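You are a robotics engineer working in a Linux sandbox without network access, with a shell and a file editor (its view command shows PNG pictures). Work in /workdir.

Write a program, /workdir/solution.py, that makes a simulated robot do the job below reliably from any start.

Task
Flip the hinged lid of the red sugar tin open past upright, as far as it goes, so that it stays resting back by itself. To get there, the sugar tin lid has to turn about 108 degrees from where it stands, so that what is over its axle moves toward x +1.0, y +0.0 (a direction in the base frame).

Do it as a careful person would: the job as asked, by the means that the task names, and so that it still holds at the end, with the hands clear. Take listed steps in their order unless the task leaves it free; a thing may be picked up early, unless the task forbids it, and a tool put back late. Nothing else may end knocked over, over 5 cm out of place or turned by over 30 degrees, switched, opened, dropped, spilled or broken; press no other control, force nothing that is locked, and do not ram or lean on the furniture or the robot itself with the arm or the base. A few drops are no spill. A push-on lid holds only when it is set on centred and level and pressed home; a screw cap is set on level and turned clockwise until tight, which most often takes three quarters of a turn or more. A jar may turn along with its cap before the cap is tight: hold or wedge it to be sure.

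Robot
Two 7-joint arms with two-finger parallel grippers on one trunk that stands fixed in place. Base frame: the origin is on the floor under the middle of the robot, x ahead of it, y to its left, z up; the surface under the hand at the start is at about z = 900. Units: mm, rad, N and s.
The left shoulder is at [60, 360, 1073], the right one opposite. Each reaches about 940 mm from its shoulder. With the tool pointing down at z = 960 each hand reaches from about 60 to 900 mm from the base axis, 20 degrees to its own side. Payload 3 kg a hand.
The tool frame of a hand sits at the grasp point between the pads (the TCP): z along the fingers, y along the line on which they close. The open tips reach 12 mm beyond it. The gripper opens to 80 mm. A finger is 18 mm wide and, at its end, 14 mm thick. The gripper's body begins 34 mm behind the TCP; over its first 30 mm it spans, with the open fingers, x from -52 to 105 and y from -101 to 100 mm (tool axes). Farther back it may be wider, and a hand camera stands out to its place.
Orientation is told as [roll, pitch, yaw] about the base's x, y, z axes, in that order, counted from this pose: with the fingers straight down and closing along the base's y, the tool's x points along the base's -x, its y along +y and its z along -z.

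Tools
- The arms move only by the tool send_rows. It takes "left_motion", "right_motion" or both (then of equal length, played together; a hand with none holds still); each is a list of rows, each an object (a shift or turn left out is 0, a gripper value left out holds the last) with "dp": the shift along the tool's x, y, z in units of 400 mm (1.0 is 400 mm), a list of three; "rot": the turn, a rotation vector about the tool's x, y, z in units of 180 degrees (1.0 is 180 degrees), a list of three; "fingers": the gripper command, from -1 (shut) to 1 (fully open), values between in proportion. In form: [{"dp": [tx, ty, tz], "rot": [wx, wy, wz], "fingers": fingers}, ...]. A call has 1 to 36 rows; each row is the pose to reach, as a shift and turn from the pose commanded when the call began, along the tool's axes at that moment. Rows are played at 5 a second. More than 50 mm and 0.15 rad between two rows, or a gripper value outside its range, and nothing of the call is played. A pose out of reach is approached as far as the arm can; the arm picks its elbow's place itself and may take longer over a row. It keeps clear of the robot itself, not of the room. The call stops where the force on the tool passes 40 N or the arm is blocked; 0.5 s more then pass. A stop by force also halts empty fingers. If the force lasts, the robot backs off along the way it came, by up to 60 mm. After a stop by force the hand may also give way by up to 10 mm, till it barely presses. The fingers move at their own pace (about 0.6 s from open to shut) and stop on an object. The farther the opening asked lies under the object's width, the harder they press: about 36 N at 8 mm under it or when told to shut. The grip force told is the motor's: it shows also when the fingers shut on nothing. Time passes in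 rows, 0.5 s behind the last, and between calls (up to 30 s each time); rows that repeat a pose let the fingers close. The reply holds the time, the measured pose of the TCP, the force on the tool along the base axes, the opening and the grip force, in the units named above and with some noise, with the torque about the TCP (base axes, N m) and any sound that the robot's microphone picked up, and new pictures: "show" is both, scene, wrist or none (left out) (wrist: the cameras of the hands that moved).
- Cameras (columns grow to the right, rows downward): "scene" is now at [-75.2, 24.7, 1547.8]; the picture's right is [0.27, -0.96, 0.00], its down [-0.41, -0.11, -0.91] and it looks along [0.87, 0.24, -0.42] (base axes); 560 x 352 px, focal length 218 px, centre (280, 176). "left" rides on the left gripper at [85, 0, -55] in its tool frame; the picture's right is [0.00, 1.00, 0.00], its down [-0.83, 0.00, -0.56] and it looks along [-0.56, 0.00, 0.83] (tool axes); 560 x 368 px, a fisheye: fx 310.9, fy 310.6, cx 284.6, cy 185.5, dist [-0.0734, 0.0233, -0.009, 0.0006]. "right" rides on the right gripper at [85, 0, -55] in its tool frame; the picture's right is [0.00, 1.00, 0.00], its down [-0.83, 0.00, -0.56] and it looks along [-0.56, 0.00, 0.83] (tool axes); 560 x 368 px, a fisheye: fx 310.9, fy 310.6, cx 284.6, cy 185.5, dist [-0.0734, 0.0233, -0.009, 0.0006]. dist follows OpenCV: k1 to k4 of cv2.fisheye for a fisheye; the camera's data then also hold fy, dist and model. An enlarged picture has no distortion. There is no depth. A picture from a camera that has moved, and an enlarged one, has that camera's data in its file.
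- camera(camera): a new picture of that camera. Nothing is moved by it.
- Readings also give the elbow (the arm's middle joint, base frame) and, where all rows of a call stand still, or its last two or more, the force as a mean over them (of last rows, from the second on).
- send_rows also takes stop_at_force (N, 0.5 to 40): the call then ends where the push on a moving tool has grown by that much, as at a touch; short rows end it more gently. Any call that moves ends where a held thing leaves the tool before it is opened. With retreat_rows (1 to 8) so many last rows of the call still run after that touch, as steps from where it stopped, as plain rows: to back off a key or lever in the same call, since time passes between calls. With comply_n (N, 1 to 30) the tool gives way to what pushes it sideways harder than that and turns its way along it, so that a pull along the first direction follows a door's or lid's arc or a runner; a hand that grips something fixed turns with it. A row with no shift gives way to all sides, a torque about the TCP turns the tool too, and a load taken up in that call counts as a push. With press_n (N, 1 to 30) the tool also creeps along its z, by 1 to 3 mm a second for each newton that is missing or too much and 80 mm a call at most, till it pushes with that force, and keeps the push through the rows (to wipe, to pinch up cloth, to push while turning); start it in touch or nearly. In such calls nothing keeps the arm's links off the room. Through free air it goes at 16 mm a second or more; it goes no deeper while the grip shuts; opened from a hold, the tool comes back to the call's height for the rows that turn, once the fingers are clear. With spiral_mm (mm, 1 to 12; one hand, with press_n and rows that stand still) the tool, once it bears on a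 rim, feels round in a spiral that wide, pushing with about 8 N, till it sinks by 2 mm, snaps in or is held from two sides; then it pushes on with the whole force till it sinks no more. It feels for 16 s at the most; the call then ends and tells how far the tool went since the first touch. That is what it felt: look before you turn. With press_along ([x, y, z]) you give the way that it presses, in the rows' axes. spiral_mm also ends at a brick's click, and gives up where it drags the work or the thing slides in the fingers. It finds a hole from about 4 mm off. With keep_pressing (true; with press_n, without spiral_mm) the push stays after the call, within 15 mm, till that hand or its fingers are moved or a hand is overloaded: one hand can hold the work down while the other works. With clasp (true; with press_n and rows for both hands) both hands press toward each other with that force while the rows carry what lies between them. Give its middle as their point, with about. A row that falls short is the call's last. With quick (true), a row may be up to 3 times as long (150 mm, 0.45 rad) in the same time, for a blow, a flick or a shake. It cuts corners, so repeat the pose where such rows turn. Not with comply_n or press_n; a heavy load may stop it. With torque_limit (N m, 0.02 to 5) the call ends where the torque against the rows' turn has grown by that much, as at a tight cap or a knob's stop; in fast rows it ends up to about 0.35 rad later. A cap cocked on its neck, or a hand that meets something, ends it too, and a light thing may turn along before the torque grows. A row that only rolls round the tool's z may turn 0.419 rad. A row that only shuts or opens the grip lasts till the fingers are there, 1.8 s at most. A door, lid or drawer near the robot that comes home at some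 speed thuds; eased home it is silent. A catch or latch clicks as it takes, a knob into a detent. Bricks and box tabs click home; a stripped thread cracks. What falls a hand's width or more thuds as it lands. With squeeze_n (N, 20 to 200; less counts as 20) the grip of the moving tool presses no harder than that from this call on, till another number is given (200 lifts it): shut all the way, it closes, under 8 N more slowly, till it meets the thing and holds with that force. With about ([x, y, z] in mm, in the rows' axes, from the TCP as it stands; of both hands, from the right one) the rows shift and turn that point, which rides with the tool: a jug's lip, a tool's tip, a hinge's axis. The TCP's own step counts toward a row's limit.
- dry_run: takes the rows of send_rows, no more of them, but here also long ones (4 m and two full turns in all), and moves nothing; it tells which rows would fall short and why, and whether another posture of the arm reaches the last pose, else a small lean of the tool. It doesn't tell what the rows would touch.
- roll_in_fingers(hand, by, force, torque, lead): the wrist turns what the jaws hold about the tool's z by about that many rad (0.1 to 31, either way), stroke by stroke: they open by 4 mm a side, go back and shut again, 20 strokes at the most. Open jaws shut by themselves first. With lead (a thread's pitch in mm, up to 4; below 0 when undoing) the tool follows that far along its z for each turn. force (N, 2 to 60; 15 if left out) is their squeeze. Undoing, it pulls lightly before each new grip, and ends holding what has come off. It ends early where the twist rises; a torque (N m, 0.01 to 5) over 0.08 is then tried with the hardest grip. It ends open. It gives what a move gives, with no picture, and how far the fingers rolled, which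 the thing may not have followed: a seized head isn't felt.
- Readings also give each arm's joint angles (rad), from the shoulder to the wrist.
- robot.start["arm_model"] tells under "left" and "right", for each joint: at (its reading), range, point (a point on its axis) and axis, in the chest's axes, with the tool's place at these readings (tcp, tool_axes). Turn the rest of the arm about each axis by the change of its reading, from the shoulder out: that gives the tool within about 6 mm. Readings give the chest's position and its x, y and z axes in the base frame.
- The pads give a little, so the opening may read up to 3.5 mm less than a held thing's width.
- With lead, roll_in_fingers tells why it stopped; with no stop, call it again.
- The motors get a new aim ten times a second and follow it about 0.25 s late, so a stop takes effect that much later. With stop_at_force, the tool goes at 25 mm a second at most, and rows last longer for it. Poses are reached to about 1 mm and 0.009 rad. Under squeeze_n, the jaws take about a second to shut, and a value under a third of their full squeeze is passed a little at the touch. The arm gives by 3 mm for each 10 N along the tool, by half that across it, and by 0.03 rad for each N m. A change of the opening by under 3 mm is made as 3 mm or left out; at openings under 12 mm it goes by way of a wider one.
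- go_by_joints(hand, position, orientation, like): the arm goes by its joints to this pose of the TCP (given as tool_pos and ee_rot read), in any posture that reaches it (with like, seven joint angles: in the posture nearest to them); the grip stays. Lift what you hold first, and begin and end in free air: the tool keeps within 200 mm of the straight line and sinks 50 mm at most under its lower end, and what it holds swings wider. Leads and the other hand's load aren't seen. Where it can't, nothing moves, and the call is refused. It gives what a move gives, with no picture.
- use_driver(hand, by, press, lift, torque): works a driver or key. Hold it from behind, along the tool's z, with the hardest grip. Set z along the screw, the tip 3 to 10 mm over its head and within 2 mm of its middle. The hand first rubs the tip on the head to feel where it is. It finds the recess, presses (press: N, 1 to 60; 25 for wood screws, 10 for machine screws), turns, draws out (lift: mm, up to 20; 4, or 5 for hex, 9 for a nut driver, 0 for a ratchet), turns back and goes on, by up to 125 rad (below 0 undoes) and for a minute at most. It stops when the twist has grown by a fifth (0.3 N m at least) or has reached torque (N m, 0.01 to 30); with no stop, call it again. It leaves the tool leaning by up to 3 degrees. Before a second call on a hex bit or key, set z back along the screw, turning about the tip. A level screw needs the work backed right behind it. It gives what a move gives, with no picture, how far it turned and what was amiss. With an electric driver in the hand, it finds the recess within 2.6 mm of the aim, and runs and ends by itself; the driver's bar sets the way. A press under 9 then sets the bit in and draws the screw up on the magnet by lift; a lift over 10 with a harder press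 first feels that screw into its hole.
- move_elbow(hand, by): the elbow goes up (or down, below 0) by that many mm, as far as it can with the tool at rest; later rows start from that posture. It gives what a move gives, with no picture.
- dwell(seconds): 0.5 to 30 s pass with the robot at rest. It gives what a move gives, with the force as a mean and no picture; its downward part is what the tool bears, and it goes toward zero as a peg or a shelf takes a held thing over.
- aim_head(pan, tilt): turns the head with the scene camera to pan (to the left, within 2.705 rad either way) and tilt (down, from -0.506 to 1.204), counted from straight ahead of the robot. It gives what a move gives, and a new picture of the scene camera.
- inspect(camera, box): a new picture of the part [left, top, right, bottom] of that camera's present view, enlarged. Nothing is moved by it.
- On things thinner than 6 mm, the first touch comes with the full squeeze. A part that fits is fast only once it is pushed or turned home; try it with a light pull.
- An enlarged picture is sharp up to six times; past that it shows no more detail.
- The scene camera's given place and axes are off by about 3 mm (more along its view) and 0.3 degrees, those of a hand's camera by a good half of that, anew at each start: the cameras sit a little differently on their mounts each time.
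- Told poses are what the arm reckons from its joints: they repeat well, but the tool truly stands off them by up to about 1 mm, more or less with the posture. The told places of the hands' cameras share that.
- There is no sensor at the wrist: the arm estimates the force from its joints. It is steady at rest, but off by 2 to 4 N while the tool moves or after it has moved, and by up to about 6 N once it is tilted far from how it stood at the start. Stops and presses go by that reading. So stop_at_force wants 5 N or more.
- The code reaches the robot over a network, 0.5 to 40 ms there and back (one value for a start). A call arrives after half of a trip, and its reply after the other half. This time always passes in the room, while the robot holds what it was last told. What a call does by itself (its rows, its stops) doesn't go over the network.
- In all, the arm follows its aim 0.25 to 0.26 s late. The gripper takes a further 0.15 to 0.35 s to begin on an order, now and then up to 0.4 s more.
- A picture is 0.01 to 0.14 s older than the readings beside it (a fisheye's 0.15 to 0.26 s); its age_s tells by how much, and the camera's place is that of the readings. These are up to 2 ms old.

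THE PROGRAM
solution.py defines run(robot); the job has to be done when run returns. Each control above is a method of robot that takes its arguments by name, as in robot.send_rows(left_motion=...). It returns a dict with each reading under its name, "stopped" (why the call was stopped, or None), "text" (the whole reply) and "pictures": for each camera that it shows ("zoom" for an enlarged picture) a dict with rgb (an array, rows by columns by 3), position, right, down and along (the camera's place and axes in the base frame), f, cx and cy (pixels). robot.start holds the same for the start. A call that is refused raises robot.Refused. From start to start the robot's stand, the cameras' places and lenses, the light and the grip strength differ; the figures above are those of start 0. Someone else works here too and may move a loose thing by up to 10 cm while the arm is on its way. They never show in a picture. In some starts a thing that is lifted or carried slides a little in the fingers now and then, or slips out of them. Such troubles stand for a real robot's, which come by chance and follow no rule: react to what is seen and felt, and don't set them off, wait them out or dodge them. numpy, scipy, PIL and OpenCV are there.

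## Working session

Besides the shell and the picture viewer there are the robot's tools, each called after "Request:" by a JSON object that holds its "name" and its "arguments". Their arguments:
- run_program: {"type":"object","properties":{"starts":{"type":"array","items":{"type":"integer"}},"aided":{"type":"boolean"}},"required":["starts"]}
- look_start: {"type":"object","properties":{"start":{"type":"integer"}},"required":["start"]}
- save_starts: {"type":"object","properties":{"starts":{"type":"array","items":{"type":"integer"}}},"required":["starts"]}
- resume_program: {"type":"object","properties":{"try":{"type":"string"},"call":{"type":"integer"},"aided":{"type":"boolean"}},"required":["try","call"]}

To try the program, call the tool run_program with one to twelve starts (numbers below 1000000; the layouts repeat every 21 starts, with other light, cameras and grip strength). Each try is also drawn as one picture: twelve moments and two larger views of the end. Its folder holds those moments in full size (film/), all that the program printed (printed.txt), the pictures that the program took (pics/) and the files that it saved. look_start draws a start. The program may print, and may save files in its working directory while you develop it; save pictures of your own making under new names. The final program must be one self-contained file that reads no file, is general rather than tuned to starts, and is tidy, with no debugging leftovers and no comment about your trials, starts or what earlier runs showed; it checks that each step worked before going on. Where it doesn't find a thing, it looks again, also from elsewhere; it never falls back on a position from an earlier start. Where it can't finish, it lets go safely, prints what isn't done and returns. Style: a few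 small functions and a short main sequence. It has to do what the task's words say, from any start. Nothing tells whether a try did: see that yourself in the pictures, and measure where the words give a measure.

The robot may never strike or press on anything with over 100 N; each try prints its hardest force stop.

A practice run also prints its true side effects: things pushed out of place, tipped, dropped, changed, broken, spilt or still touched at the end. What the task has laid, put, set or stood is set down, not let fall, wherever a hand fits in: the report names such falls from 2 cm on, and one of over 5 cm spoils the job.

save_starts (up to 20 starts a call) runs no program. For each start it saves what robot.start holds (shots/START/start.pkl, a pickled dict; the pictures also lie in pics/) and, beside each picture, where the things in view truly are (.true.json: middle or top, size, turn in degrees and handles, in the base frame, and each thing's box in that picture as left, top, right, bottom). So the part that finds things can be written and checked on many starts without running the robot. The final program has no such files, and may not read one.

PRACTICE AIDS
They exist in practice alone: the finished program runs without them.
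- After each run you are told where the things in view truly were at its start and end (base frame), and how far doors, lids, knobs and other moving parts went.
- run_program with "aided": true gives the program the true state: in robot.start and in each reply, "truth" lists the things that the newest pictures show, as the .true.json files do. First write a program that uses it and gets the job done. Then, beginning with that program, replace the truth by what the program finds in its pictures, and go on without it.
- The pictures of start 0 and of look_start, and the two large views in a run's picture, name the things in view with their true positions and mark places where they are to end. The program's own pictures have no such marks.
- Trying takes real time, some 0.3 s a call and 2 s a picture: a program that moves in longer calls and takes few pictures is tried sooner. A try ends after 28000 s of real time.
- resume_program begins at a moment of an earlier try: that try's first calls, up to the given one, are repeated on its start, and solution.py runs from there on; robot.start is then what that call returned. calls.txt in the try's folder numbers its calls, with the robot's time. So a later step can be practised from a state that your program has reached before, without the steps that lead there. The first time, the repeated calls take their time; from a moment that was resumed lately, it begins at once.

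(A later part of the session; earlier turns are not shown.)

```bash
cd /workdir && wc -l main.py && cat main.py
```

```text
398 main.py
"""Flip the hinged lid of the red sugar tin open as far as it goes.

The tin is light and loose, and its lid has a catch and a stiff hinge. The right
hand pinches the lid's tab and turns with the lid in a few strokes. The left hand
pins the tin down at the hinge until the catch lets go, and otherwise watches from
the side. Lengths are in mm, angles in degrees.
"""
from collections import namedtuple

import cv2
import numpy as np
from scipy.optimize import least_squares
from scipy.spatial.transform import Rotation

# The tin's frame lies in the middle of the hinge: x away from the tab, y along the hinge.
# tilt turns the whole tin about the hinge, angle only the lid, both in the opening sense.
Tin = namedtuple("Tin", "x y z yaw tilt angle")
View = namedtuple("View", "eye focal outlines not_red")

HINGE_HEIGHT = 1022.0
LID_LENGTH, LID_THICKNESS, TAB_WIDTH = 102.0, 6.0, 28.0
LATCHED, NEARLY_SHUT, OPEN, PAST_STOP = 2.0, 12.0, 108.0, 113.0
CATCH_TURN, STROKE = 10.0, 44.0
PIN_FORCE = 34.5
STANDOFF = 35.0
AROUND_TAB = 0.3
RIGHT_SHOULDER = np.array([60.0, -360.0])
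REST = {"left": np.array([400.0, 300.0, 1180.0]), "right": np.array([400.0, -300.0, 1180.0])}
HEAD_AIMS = [(0.0, 0.7), (0.5, 0.7), (-0.5, 0.7), (0.0, 1.0), (0.0, 0.4)]


class Trouble(Exception):
    """A step did not work."""


def turn(axes, angles):
    return Rotation.from_euler(axes, angles, degrees=True)


def rounded_slab(back, front, half_width, bottom, top, radius):
    arc = [(radius * (1 - np.cos(a)), half_width - radius * (1 - np.sin(a)))
           for a in np.radians([0, 30, 60, 90])]
    return np.array([(x, side * y, z) for inset, y in arc for x in (back - inset, front + inset)
                     for side in (-1, 1) for z in (bottom, top)])


BODY = rounded_slab(-1.0, -101.5, 50.4, -119.0, -3.5, 14.0)
LID = rounded_slab(-1.5, -100.8, 50.3, 0.2, 5.6, 1.5)
FINGERS_DOWN = turn("y", 180)


# ---------------------------------------------------------------- seeing

def red_mask(rgb):
    """Red pixels, with the edge put where the redness has fallen to half."""
    r, g, b = cv2.GaussianBlur(rgb.astype(np.float32), (0, 0), 0.7).transpose(2, 0, 1)
    redness = r - np.maximum(g, b)
    core = ((redness > np.maximum(0.3 * r, 14)) & (np.abs(g - b) < redness / 3)).astype(np.uint8)
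    near = np.ones((5, 5), np.uint8)
    strong = redness > 0.5 * cv2.dilate(redness, np.ones((7, 7), np.uint8))
    return cv2.erode(core, near) | (cv2.dilate(core, near) & strong)


def rays(picture, pixels):
    focal = [picture["f"], picture.get("fy", picture["f"])]
    flat = (pixels + 0.5 - [picture["cx"], picture["cy"]]) / focal
    if picture.get("model") == "fisheye":
        flat = cv2.fisheye.undistortPoints(flat[None], np.eye(3), np.array(picture["dist"]))[0]
    out = flat @ np.array([picture["right"], picture["down"]]) + picture["along"]
    return out / np.linalg.norm(out, axis=1, keepdims=True)


def make_view(picture):
    """A picture as rays: along each red patch's outline, and a grid of those that miss all red."""
    mask = red_mask(picture["rgb"])
    height, width = mask.shape
    contours = cv2.findContours(mask, cv2.RETR_EXTERNAL, cv2.CHAIN_APPROX_NONE)[0]
    outlines = []
    for contour in sorted(contours, key=cv2.contourArea, reverse=True):
        pixels = contour[::2, 0]
        pixels = pixels[((pixels > 2) & (pixels < [width - 3, height - 3])).all(axis=1)]
        if len(pixels) > 25:
            outlines.append(rays(picture, pixels))
    not_red = 5 * np.argwhere(mask[::5, ::5] == 0)[:, ::-1]
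    return View(np.array(picture["position"]), picture["f"], outlines, rays(picture, not_red))


def beyond_outline(tin, view, directions):
    """By how many pixels each ray passes outside the tin (negative inside)."""
    distances = []
    for part, angle in ((BODY, tin.tilt), (LID, tin.tilt + tin.angle)):
        corners = turn("yz", [angle, tin.yaw]).apply(part) + tin[:3] - view.eye
        middle = corners.mean(axis=0)
        depth, across, along = np.linalg.svd([middle])[2] @ corners.T
        flat = np.column_stack([across / depth, along / depth]).astype(np.float32)
        hull = corners[cv2.convexHull(flat, returnPoints=False).ravel()]
        normals = np.cross(hull, np.roll(hull, 1, axis=0))
        normals *= (-np.sign(normals @ middle) / np.linalg.norm(normals, axis=1))[:, None]
        distances.append((directions @ normals.T).max(axis=1))
    return np.min(distances, axis=0) * view.focal


def fit(guess, views):
    """Move a guessed tin onto the red outlines. Returns a score (about 1 is good) and the tin.

    Each camera may sit a little off its told place, so its offset is fitted too.
    """
    edges = [np.vstack(view.outlines) for view in views]

    def unpack(values):
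        offsets = values[6:].reshape(-1, 3)
        return Tin(*values[:6]), [v._replace(eye=v.eye + o) for v, o in zip(views, offsets)]

    def errors(values, scale):
        tin, shifted = unpack(values)
        pixels = np.concatenate([beyond_outline(tin, v, edge) for v, edge in zip(shifted, edges)])
        out_of_range = tin.angle - np.clip(tin.angle, 0, 120)
        priors = np.r_[values[6:], tin.z - HINGE_HEIGHT, tin.tilt, 20 * out_of_range]
        return np.r_[np.tanh(pixels / scale), priors / 2]

    values = np.r_[guess, np.zeros(3 * len(views))]
    for scale in (12.0, 4.0, 1.5):
        values = least_squares(errors, values, args=(scale,), ftol=1e-3, max_nfev=25).x
    tin, shifted = unpack(values)
    scores = []
    for view, edge in zip(shifted, edges):
        matched = np.sum(np.abs(beyond_outline(tin, view, edge)) < 1.5)
        not_red = np.sum(beyond_outline(tin, view, view.not_red) < -1.5)
        scores.append(matched / (len(view.outlines[0]) + not_red))
    return np.mean(scores), tin._replace(angle=max(tin.angle, 0.0))


def guesses(views, known):
    """The known tin, then a tin on the counter behind each of the largest red patches."""
    if known:
        yield known
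    for view in views:
        for outline in view.outlines[:2]:
            ray = outline.mean(axis=0)
            if ray[2] < -0.2:
                middle = view.eye + ray * (HINGE_HEIGHT - 55 - view.eye[2]) / ray[2]
                yield Tin(middle[0] + 50, middle[1], HINGE_HEIGHT, 0.0, 0.0, 0.0)


def locate(pictures, known=None):
    """The tin that best explains these pictures, or None."""
    views = [make_view(picture) for picture in pictures]
    best = (0.4, None)
    if all(view.outlines for view in views):
        for guess in guesses(views, known):
            fits = [fit(guess._replace(angle=angle), views) for angle in {guess.angle, 0, 35, 70, 105}]
            best = max(best, *fits, key=lambda result: result[0])
            if best[0] > 0.7:
                break
    return best[1]


def search(robot):
    """Find the tin with the head camera, turning the head until it shows."""
    for pan, tilt in HEAD_AIMS:
        robot.aim_head(pan=pan, tilt=tilt)
        tin = locate([robot.camera(camera="scene")["pictures"]["scene"]])
        if tin:
            return tin
    raise Trouble("the red tin is not to be seen")


def look(robot, tin):
    """Measure the tin and its lid's angle with the hand cameras, once the arms are still."""
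    robot.dwell(seconds=0.5)
    seen = locate([robot.camera(camera=name)["pictures"][name] for name in ("left", "right")], tin)
    if not seen or abs(seen.tilt) > 4:
        raise Trouble("the hand cameras do not show the tin standing on the counter")
    return seen


def same_place(a, b):
    return np.hypot(a.x - b.x, a.y - b.y) < 8 and abs(a.yaw - b.yaw) < 5 and abs(a.angle - b.angle) < 6


# ---------------------------------------------------------------- moving

class Hand:
    """One arm, moved through poses (position, Rotation) in the base frame."""

    def __init__(self, robot, name):
        self.robot, self.name, self.reading = robot, name, robot.start

    def pose(self):
        return (np.array(self.reading[self.name + "_tool_pos"]),
                Rotation.from_euler("xyz", self.reading[self.name + "_ee_rot"]) * FINGERS_DOWN)

    def rows(self, poses):
        position, rotation = self.pose()
        return [{"dp": (rotation.inv().apply(p - position) / 400).tolist(),
                 "rot": ((rotation.inv() * r).as_rotvec() / np.pi).tolist()} for p, r in poses]

    def send(self, rows, **options):
        self.reading = self.robot.send_rows(**{self.name + "_motion": rows}, **options)
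        if self.reading["stopped"]:
            raise Trouble(f"the {self.name} hand was stopped: {self.reading['stopped']}")

    def reaches(self, poses):
        reply = self.robot.dry_run(**{self.name + "_motion": self.rows(poses)})
        return "fall short" not in reply["text"]

    def move(self, *goals, step=35.0, slack=5.0, **options):
        """Go straight from goal to goal, and check that the last one was reached."""
        path = [self.pose()]
        for position, rotation in goals:
            start, facing = path[-1]
            swing = (facing.inv() * rotation).as_rotvec()
            count = 1 + int(max(np.linalg.norm(position - start) / step, np.linalg.norm(swing) / 0.11))
            path += [(start + part * (position - start), facing * Rotation.from_rotvec(part * swing))
                     for part in np.arange(1, count + 1) / count]
        for first in range(1, len(path), 36):
            poses = path[first:first + 36]
            self.send(self.rows(poses), **options)
            position, rotation = self.pose()
            if (np.linalg.norm(position - poses[-1][0]) > slack
                    or (rotation.inv() * poses[-1][1]).magnitude() > 0.06):
                raise Trouble(f"the {self.name} hand fell short of its goal")

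    def grip(self, fingers):
        self.send([{"fingers": fingers}] * 5)

    def force(self):
        return np.linalg.norm(self.reading[self.name + "_wrist_force"])

    def holds_tab(self):
        return abs(self.reading[self.name + "_width"] - TAB_WIDTH) < 5


def by_tin(tin, offset, pitch=0.0, lean=0.0, spin=0.0):
    """A tool pose in the tin's frame: fingers pitched toward +x, and leaning toward -y."""
    frame = turn("z", tin.yaw)
    return frame.apply(offset) + tin[:3], frame * turn("zyx", [spin, -pitch, -lean]) * FINGERS_DOWN


def at_tab(tin, angle, slant, out=0.0):
    """The pose that pinches the tab at a lid angle, the fingers slanted from the lid's normal."""
    finger_corner = 9 * abs(np.cos(np.radians(slant))) + 12 * np.sin(np.radians(slant))
    offset = [-(LID_LENGTH + 2.5 + finger_corner + out), 0.0, LID_THICKNESS / 2]
    return by_tin(tin, turn("y", angle).apply(offset), pitch=slant - angle)


def arc(tin, first, last, slant, step=2.5):
    return [at_tab(tin, a, slant) for a in np.linspace(first, last, 2 + int(abs(last - first) / step))[1:]]


def front_post(tin):
    return by_tin(tin, [-135, 0, 130], pitch=15)


def side_post(tin):
    return by_tin(tin, [-50, 190, 95], lean=35, spin=-90)


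# ---------------------------------------------------------------- the steps

def take_posts(robot, opener, holder):
    """Find the tin and bring both hands to where they watch it; follow it if it is moved."""
    tin = search(robot)
    opener.grip(AROUND_TAB)
    holder.grip(1)
    for _ in range(4):
        position, rotation = side_post(tin)
        under_cupboards = np.minimum(position, [holder.pose()[0][0], np.inf, np.inf])
        holder.move((under_cupboards, rotation), (position, rotation))
        opener.move(front_post(tin))
        aimed, tin = tin, look(robot, tin)
        if np.hypot(tin.x - aimed.x, tin.y - aimed.y) < 30:
            return tin
    raise Trouble("the tin does not stay in one place")


def plan_stroke(opener, tin):
    """The lid angle to turn to, and a slant of the fingers at which the arm can follow."""
    left_over = PAST_STOP - tin.angle
    last = tin.angle + left_over / np.ceil(left_over / STROKE)
    if tin.angle < NEARLY_SHUT:
        slant = tin.angle + np.interp(tin.x, [500, 750], [32, 54])
    else:
        reach = np.linalg.norm(at_tab(tin, last, 90)[0][:2] - RIGHT_SHOULDER)
        slant = last + np.interp(reach, [650, 830], [0, 38])
    for change in (0, -8, 8, -16, 16):
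        way = [at_tab(tin, tin.angle, slant + change, STANDOFF)]
        if opener.reaches(way + arc(tin, tin.angle, last, slant + change, step=10)):
            return last, slant + change
    raise Trouble("the arm cannot follow the lid from here")


def pinch_tab(robot, opener, tin, slant):
    """Close in on the tab, making sure that the tin has stayed, and pinch it."""
    opener.move(at_tab(tin, tin.angle, slant, STANDOFF), stop_at_force=15)
    seen = look(robot, tin)
    if not same_place(seen, tin):
        raise Trouble("the tin has been moved")
    opener.move(at_tab(seen, seen.angle, slant, STANDOFF / 2), at_tab(seen, seen.angle, slant),
                step=8, stop_at_force=10)
    opener.grip(-1)
    if not opener.holds_tab():
        raise Trouble("the fingers missed the tab")
    return seen


def pin_down(holder, tin):
    """Press on the hinge, just short of the arm's force stop, so that the tin's foot cannot slide."""
    down = holder.pose()[1].inv().apply([0, 0, -1])
    holder.send([{}] * 10, press_n=30, press_along=down.tolist(), keep_pressing=True)
    if abs(holder.pose()[0][2] - tin.z - 20) > 7 or holder.force() < 20:
        raise Trouble("the left hand does not bear on the hinge")
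    for _ in range(6):
        if holder.force() < PIN_FORCE:
            holder.send([{"dp": (down / 400).tolist()}] * 3)


def free_catch(robot, opener, holder, tin, slant):
    """With the tin pinned down, lift the pinched tab until the catch has let go."""
    def over_hinge(aside, up):
        return by_tin(tin, [3, aside, up], pitch=min(slant - tin.angle - 52, 0), lean=15, spin=-180)

    holder.grip(-1)
    holder.move(over_hinge(150, 70), over_hinge(15, 50))
    holder.move(over_hinge(15, 28), step=8)
    pin_down(holder, tin)
    freed = tin._replace(angle=tin.angle + CATCH_TURN)
    opener.move(*arc(tin, tin.angle, freed.angle, slant, step=0.5), slack=10)
    holder.move(over_hinge(15, 65), step=8, slack=35)
    holder.move(over_hinge(150, 70), side_post(tin))
    holder.grip(1)
    if look(robot, freed).angle < LATCHED or not opener.holds_tab():
        raise Trouble("the catch did not let go")
    return freed.angle


def turn_back(opener, tin, slant):
    """Undo a stroke, so that a tin that has come along with its lid stands on the counter again."""
    turned = (at_tab(tin, tin.angle, slant)[1].inv() * opener.pose()[1]).magnitude()
    opener.move(*arc(tin, tin.angle + np.degrees(turned), tin.angle, slant), slack=15)


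def stroke(robot, opener, holder, tin):
    """Pinch the tab, turn the lid part of its way, measure where it is and let go."""
    last, slant = plan_stroke(opener, tin)
    tin = pinch_tab(robot, opener, tin, slant)
    try:
        first = free_catch(robot, opener, holder, tin, slant) if tin.angle < NEARLY_SHUT else tin.angle
        opener.move(*arc(tin, first, last, slant), slack=8)
        seen = look(robot, tin._replace(angle=last))
    except Trouble:
        if opener.holds_tab():
            turn_back(opener, tin, slant)
        raise
    # At the lid's stop the tin tips back about its foot, twice as far from the tab as the hinge is.
    upright = last - 2 * max(seen.tilt, 0)
    opener.move(at_tab(tin, upright, slant), step=1)
    opener.grip(AROUND_TAB)
    opener.move(at_tab(tin, upright, slant, STANDOFF), step=10)
    return seen


def open_lid(robot, opener, holder, tin):
    """Turn the lid stroke by stroke, and see that it stays at its stop with the hands clear."""
    for _ in range(5):
        if tin.angle < OPEN:
            tin = stroke(robot, opener, holder, tin)
    opener.move(front_post(tin))
    angle = look(robot, tin).angle
    if angle < OPEN:
        raise Trouble(f"the lid rests at only {angle:.0f} degrees")
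    return angle


def withdraw(robot, hand, fingers):
    """Let go, back off along the fingers, and rest near the robot with the elbow up."""
    try:
        hand.grip(fingers)
        hand.send([{"dp": [0, 0, -back / 400]} for back in range(10, 60, 10)])
        hand.move((REST[hand.name], FINGERS_DOWN))
        hand.reading = robot.move_elbow(hand=hand.name, by=300)
    except (Trouble, robot.Refused) as trouble:
        print("While drawing back:", trouble)


def run(robot):
    opener, holder = Hand(robot, "right"), Hand(robot, "left")
    for _ in range(6):
        try:
            tin = take_posts(robot, opener, holder)
            angle = open_lid(robot, opener, holder, tin)
            print(f"Done: the lid rests open at {angle:.0f} degrees.")
            return
        except (Trouble, robot.Refused) as trouble:
            print("Trouble:", trouble)
            withdraw(robot, holder, fingers=-1)
            withdraw(robot, opener, fingers=AROUND_TAB)
    print("Not done: the lid of the sugar tin is not fully open.")
```

```bash
cd /workdir && cat mk.py dbg2.py; ls
```

```text
import pickle,sys
S={21:('drag',95,0,0),24:('drag',67,67,0),27:('drag',0,95,20),22:('drag',-95,0,0),25:('drag',0,-95,-20),28:('drag',-67,-67,0),30:('drag',67,-67,15),23:('drag',-67,67,-15),
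   26:('nopress',),29:('slip',),31:('fake',1,70,0),32:('fake',2,-30,20),33:('search',-70,70),34:('fake',1,0,-70),35:('fake',2,40,0),36:('fake',1,-90,0),37:('fake',2,0,30),38:('slip0',),39:('blind',)}
if 'plain' in sys.argv: S={i:('plain',) for i in range(40)}
T={}
for i,v in S.items():
    s=pickle.load(open(f'shots/{i}/start.pkl','rb')); T[i]=([float(x) for x in list(s['left_tool_pos'])+list(s['right_tool_pos'])],v)
open('solution.py','w').write(open('main.py').read()+open('dbg.py').read()+'\nSCEN=%r\nPROBE=%r\n'%(T,'probe' in sys.argv)+open('dbg2.py').read())
_look1, _search, _send, _arc = look, search, Hand.send, arc
def run(robot):
    global look, search, arc, take_posts
    me = np.r_[robot.start['left_tool_pos'], robot.start['right_tool_pos']]
    k = min(SCEN, key=lambda i: np.linalg.norm(me - SCEN[i][0])); sc = SCEN[k][1]
    print('scenario', k, sc, round(np.linalg.norm(me - SCEN[k][0]), 1))
    r = _Spy(robot); n = [0]
    if sc[0] == 'drag':
        o, h = Hand(r, 'right'), Hand(r, 'left')
        look = _look
        t = take_posts(r, o, h); last, sl = plan_stroke(o, t)
        withdraw(r, h, -1)
        o.move(at_tab(t, 0, sl, STANDOFF)); o.move(at_tab(t, 0, sl), step=8); o.grip(-1)
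        t2 = t._replace(x=t.x + sc[1], y=t.y + sc[2], yaw=t.yaw + sc[3])
        t2 = t2._replace(x=t2.x - 50 * (1 - np.cos(np.radians(sc[3]))), y=t2.y + 50 * np.sin(np.radians(sc[3])))
        o.move(at_tab(t2, 0, sl), step=4, slack=20)
        withdraw(r, o, AROUND_TAB)
        look = _look1
        r.start = r.dwell(seconds=0.5)
    if sc[0] == 'nopress':
        def send(self, rows, **kw):
            if 'press_n' in kw and n[0] == 0:
                n[0] = 1; _send(self, [{}])
                self.reading = dict(self.reading, left_wrist_force=[0, 0, 35], left_tool_pos=np.array(self.reading['left_tool_pos']) - [0, 0, 4]); return
            _send(self, rows, **kw)
        Hand.send = send
    if sc[0] in ('slip', 'slip0'):
        def send(self, rows, **kw):
            if self.name == 'right' and self.holds_tab() and len(rows) > 8 and 'dp' in rows[0]:
                n[0] += 1
                if n[0] == (3 if sc[0] == 'slip' else 1):
                    for q in rows[(4 if sc[0] == 'slip' else 0):]: q['fingers'] = 0.1
                    _send(self, rows, **kw); self.grip(-1); return
            _send(self, rows, **kw)
        Hand.send = send
    if sc[0] == 'fake':
        def look(robot, tin):
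            t = _look1(robot, tin); n[0] += 1
            if n[0] == sc[1]:
                global same_place
                if sc[1] == 2:
                    old = same_place
                    def same_place(a, b):
                        global same_place
                        same_place = old; return True
                    return t._replace(x=t.x + sc[2], y=t.y + sc[3])
                return t
            return t
        if sc[1] == 1:
            tp = take_posts
            def take_posts(*a):
                global take_posts
                take_posts = tp; t = tp(*a); return t._replace(x=t.x + sc[2], y=t.y + sc[3])
    if sc[0] == 'blind':
        def look(robot, tin):
            n[0] += 1
            if n[0] == 6: raise Trouble('injected')
            return _look1(robot, tin)
    if sc[0] == 'search':
        def search(robot):
            t = _search(robot); n[0] += 1
            return t._replace(x=t.x + sc[1], y=t.y + sc[2]) if n[0] == 1 else t
    _run(r)
_run2 = run
def run(robot):
    global withdraw
    me = np.r_[robot.start['left_tool_pos'], robot.start['right_tool_pos']]
    k = min(SCEN, key=lambda i: np.linalg.norm(me - SCEN[i][0])); sc = SCEN[k][1]
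    if PROBE:
        mv = Hand.move
        def move(self, *goals, **kw):
            if self.name == 'right' and self.holds_tab() and len(goals) >= 10 and not kw:
                rows = self.rows(goals); P0 = self.pose()[0]; last = np.zeros(3); out = []
                F0 = np.array(self.reading['right_wrist_force'])
                for g in goals:
                    # incremental rows
                    prev = getattr(self, 'prev', None) or self.pose()
                    row = {'dp': (prev[1].inv().apply(g[0] - prev[0]) / 400).tolist(), 'rot': ((prev[1].inv() * g[1]).as_rotvec() / np.pi).tolist()}
                    self.prev = g
                    self.send([row] * 3); R = self.reading
                    out.append((np.round(np.array(R['right_wrist_force']) - F0).astype(int).tolist(), np.round(R['left_wrist_force']).astype(int).tolist(), round(R['left_tool_pos'][2], 1)))
                print('probe', *out, sep=' ')
                T = {t['name']: t for n in ('left', 'right') for t in self.robot.camera(camera=n).get('truth', [])}
                print('lid', T.get('sugar tin lid', {}).get('now'), 'tilt', T.get('sugar tin', {}).get('tilt'), 'elbow', R['left_elbow'], R['left_joint angles'])
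                raise SystemExit
            mv(self, *goals, **kw)
        Hand.move = move
    try: _run2(robot)
    except SystemExit: pass
cal.py
dbg.py
dbg2.py
ex1.py
ex2.py
ex3.py
ex4.py
ex5.py
ex6.py
geo.py
lib.py
main.py
main_v2.py
mk.py
mont.py
pics
runs
shots
show.py
solution.py
start0
t1.py
t2.py
t3.py
tab.py
```

```bash
cd /workdir && python mk.py && cat dbg.py
```

```text
QUIET = True
_run, _look = run, look
class _Spy:
    def __init__(s, r): s.r, s.start, s.Refused, s.T, s.st = r, r.start, r.Refused, {}, r.start
    def __getattr__(s, n):
        def f(**k):
            o = getattr(s.r, n)(**k)
            if 'time' in o and 'right_tool_pos' in o: s.st = o
            if n == 'camera': s.T.update({t['name']: t for t in o.get('truth', [])})
            extra = [x for x in o['text'].split('\n') if not x.startswith(('left_', 'right_', 'chest', 'head', 'time', 'every row')) and 'allow a turn' not in x]
            if n == 'send_rows' and 'right_motion' in k and o['left_wrist_force'][2] > 20: print('  pin', o['left_wrist_force'], o['right_wrist_force'], 'elbow z', o['left_elbow'][2])
            if extra and n != 'camera': print('  [%s]' % n, extra)
            return o
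        return f
_fit, SC = fit, []
def fit(g, v):
    r = _fit(g, v); SC.append(r); return r
def look(robot, tin):
    SC.clear()
    try: t = _look(robot, tin)
    except Trouble: t = None
    l, b, st = robot.T.get('sugar tin lid'), robot.T.get('sugar tin', {}), robot.st
    msg = 't%.0f est %s' % (st['time'], t and np.round(t, 1).tolist())
    if l: msg += ' true %s %s yaw %s tilt %s' % ([int(x) for x in l['pivot']], l['now'], b.get('yaw'), b.get('tilt'))
    if SC:
        R = sorted(SC, key=lambda r: -r[0]); alt = [(round(float(s), 2), round(x.angle)) for s, x in R if abs(x.angle - R[0][1].angle) > 4][:1]
        msg += ' sc %.2f n%d alt %s' % (R[0][0], len(R), alt)
    if QUIET and t is not None and l and abs(t.angle - l['now']) < 4: msg = 't%.0f est %.1f true %s %s tilt %s sc %.2f' % (st['time'], t.angle, l['now'], [int(x) for x in l['pivot']], b.get('tilt'), R[0][0]); print(msg); return t
    print(msg, 'F', np.round(st['right_wrist_force']).astype(int).tolist(), 'w', st['right_width'], round(st['right_finger_force']), 'q7', st['right_joint angles'][6])
    if t is None: raise Trouble("the hand cameras do not show the tin standing where it was")
    return t
def run(robot): _run(_Spy(robot))
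```

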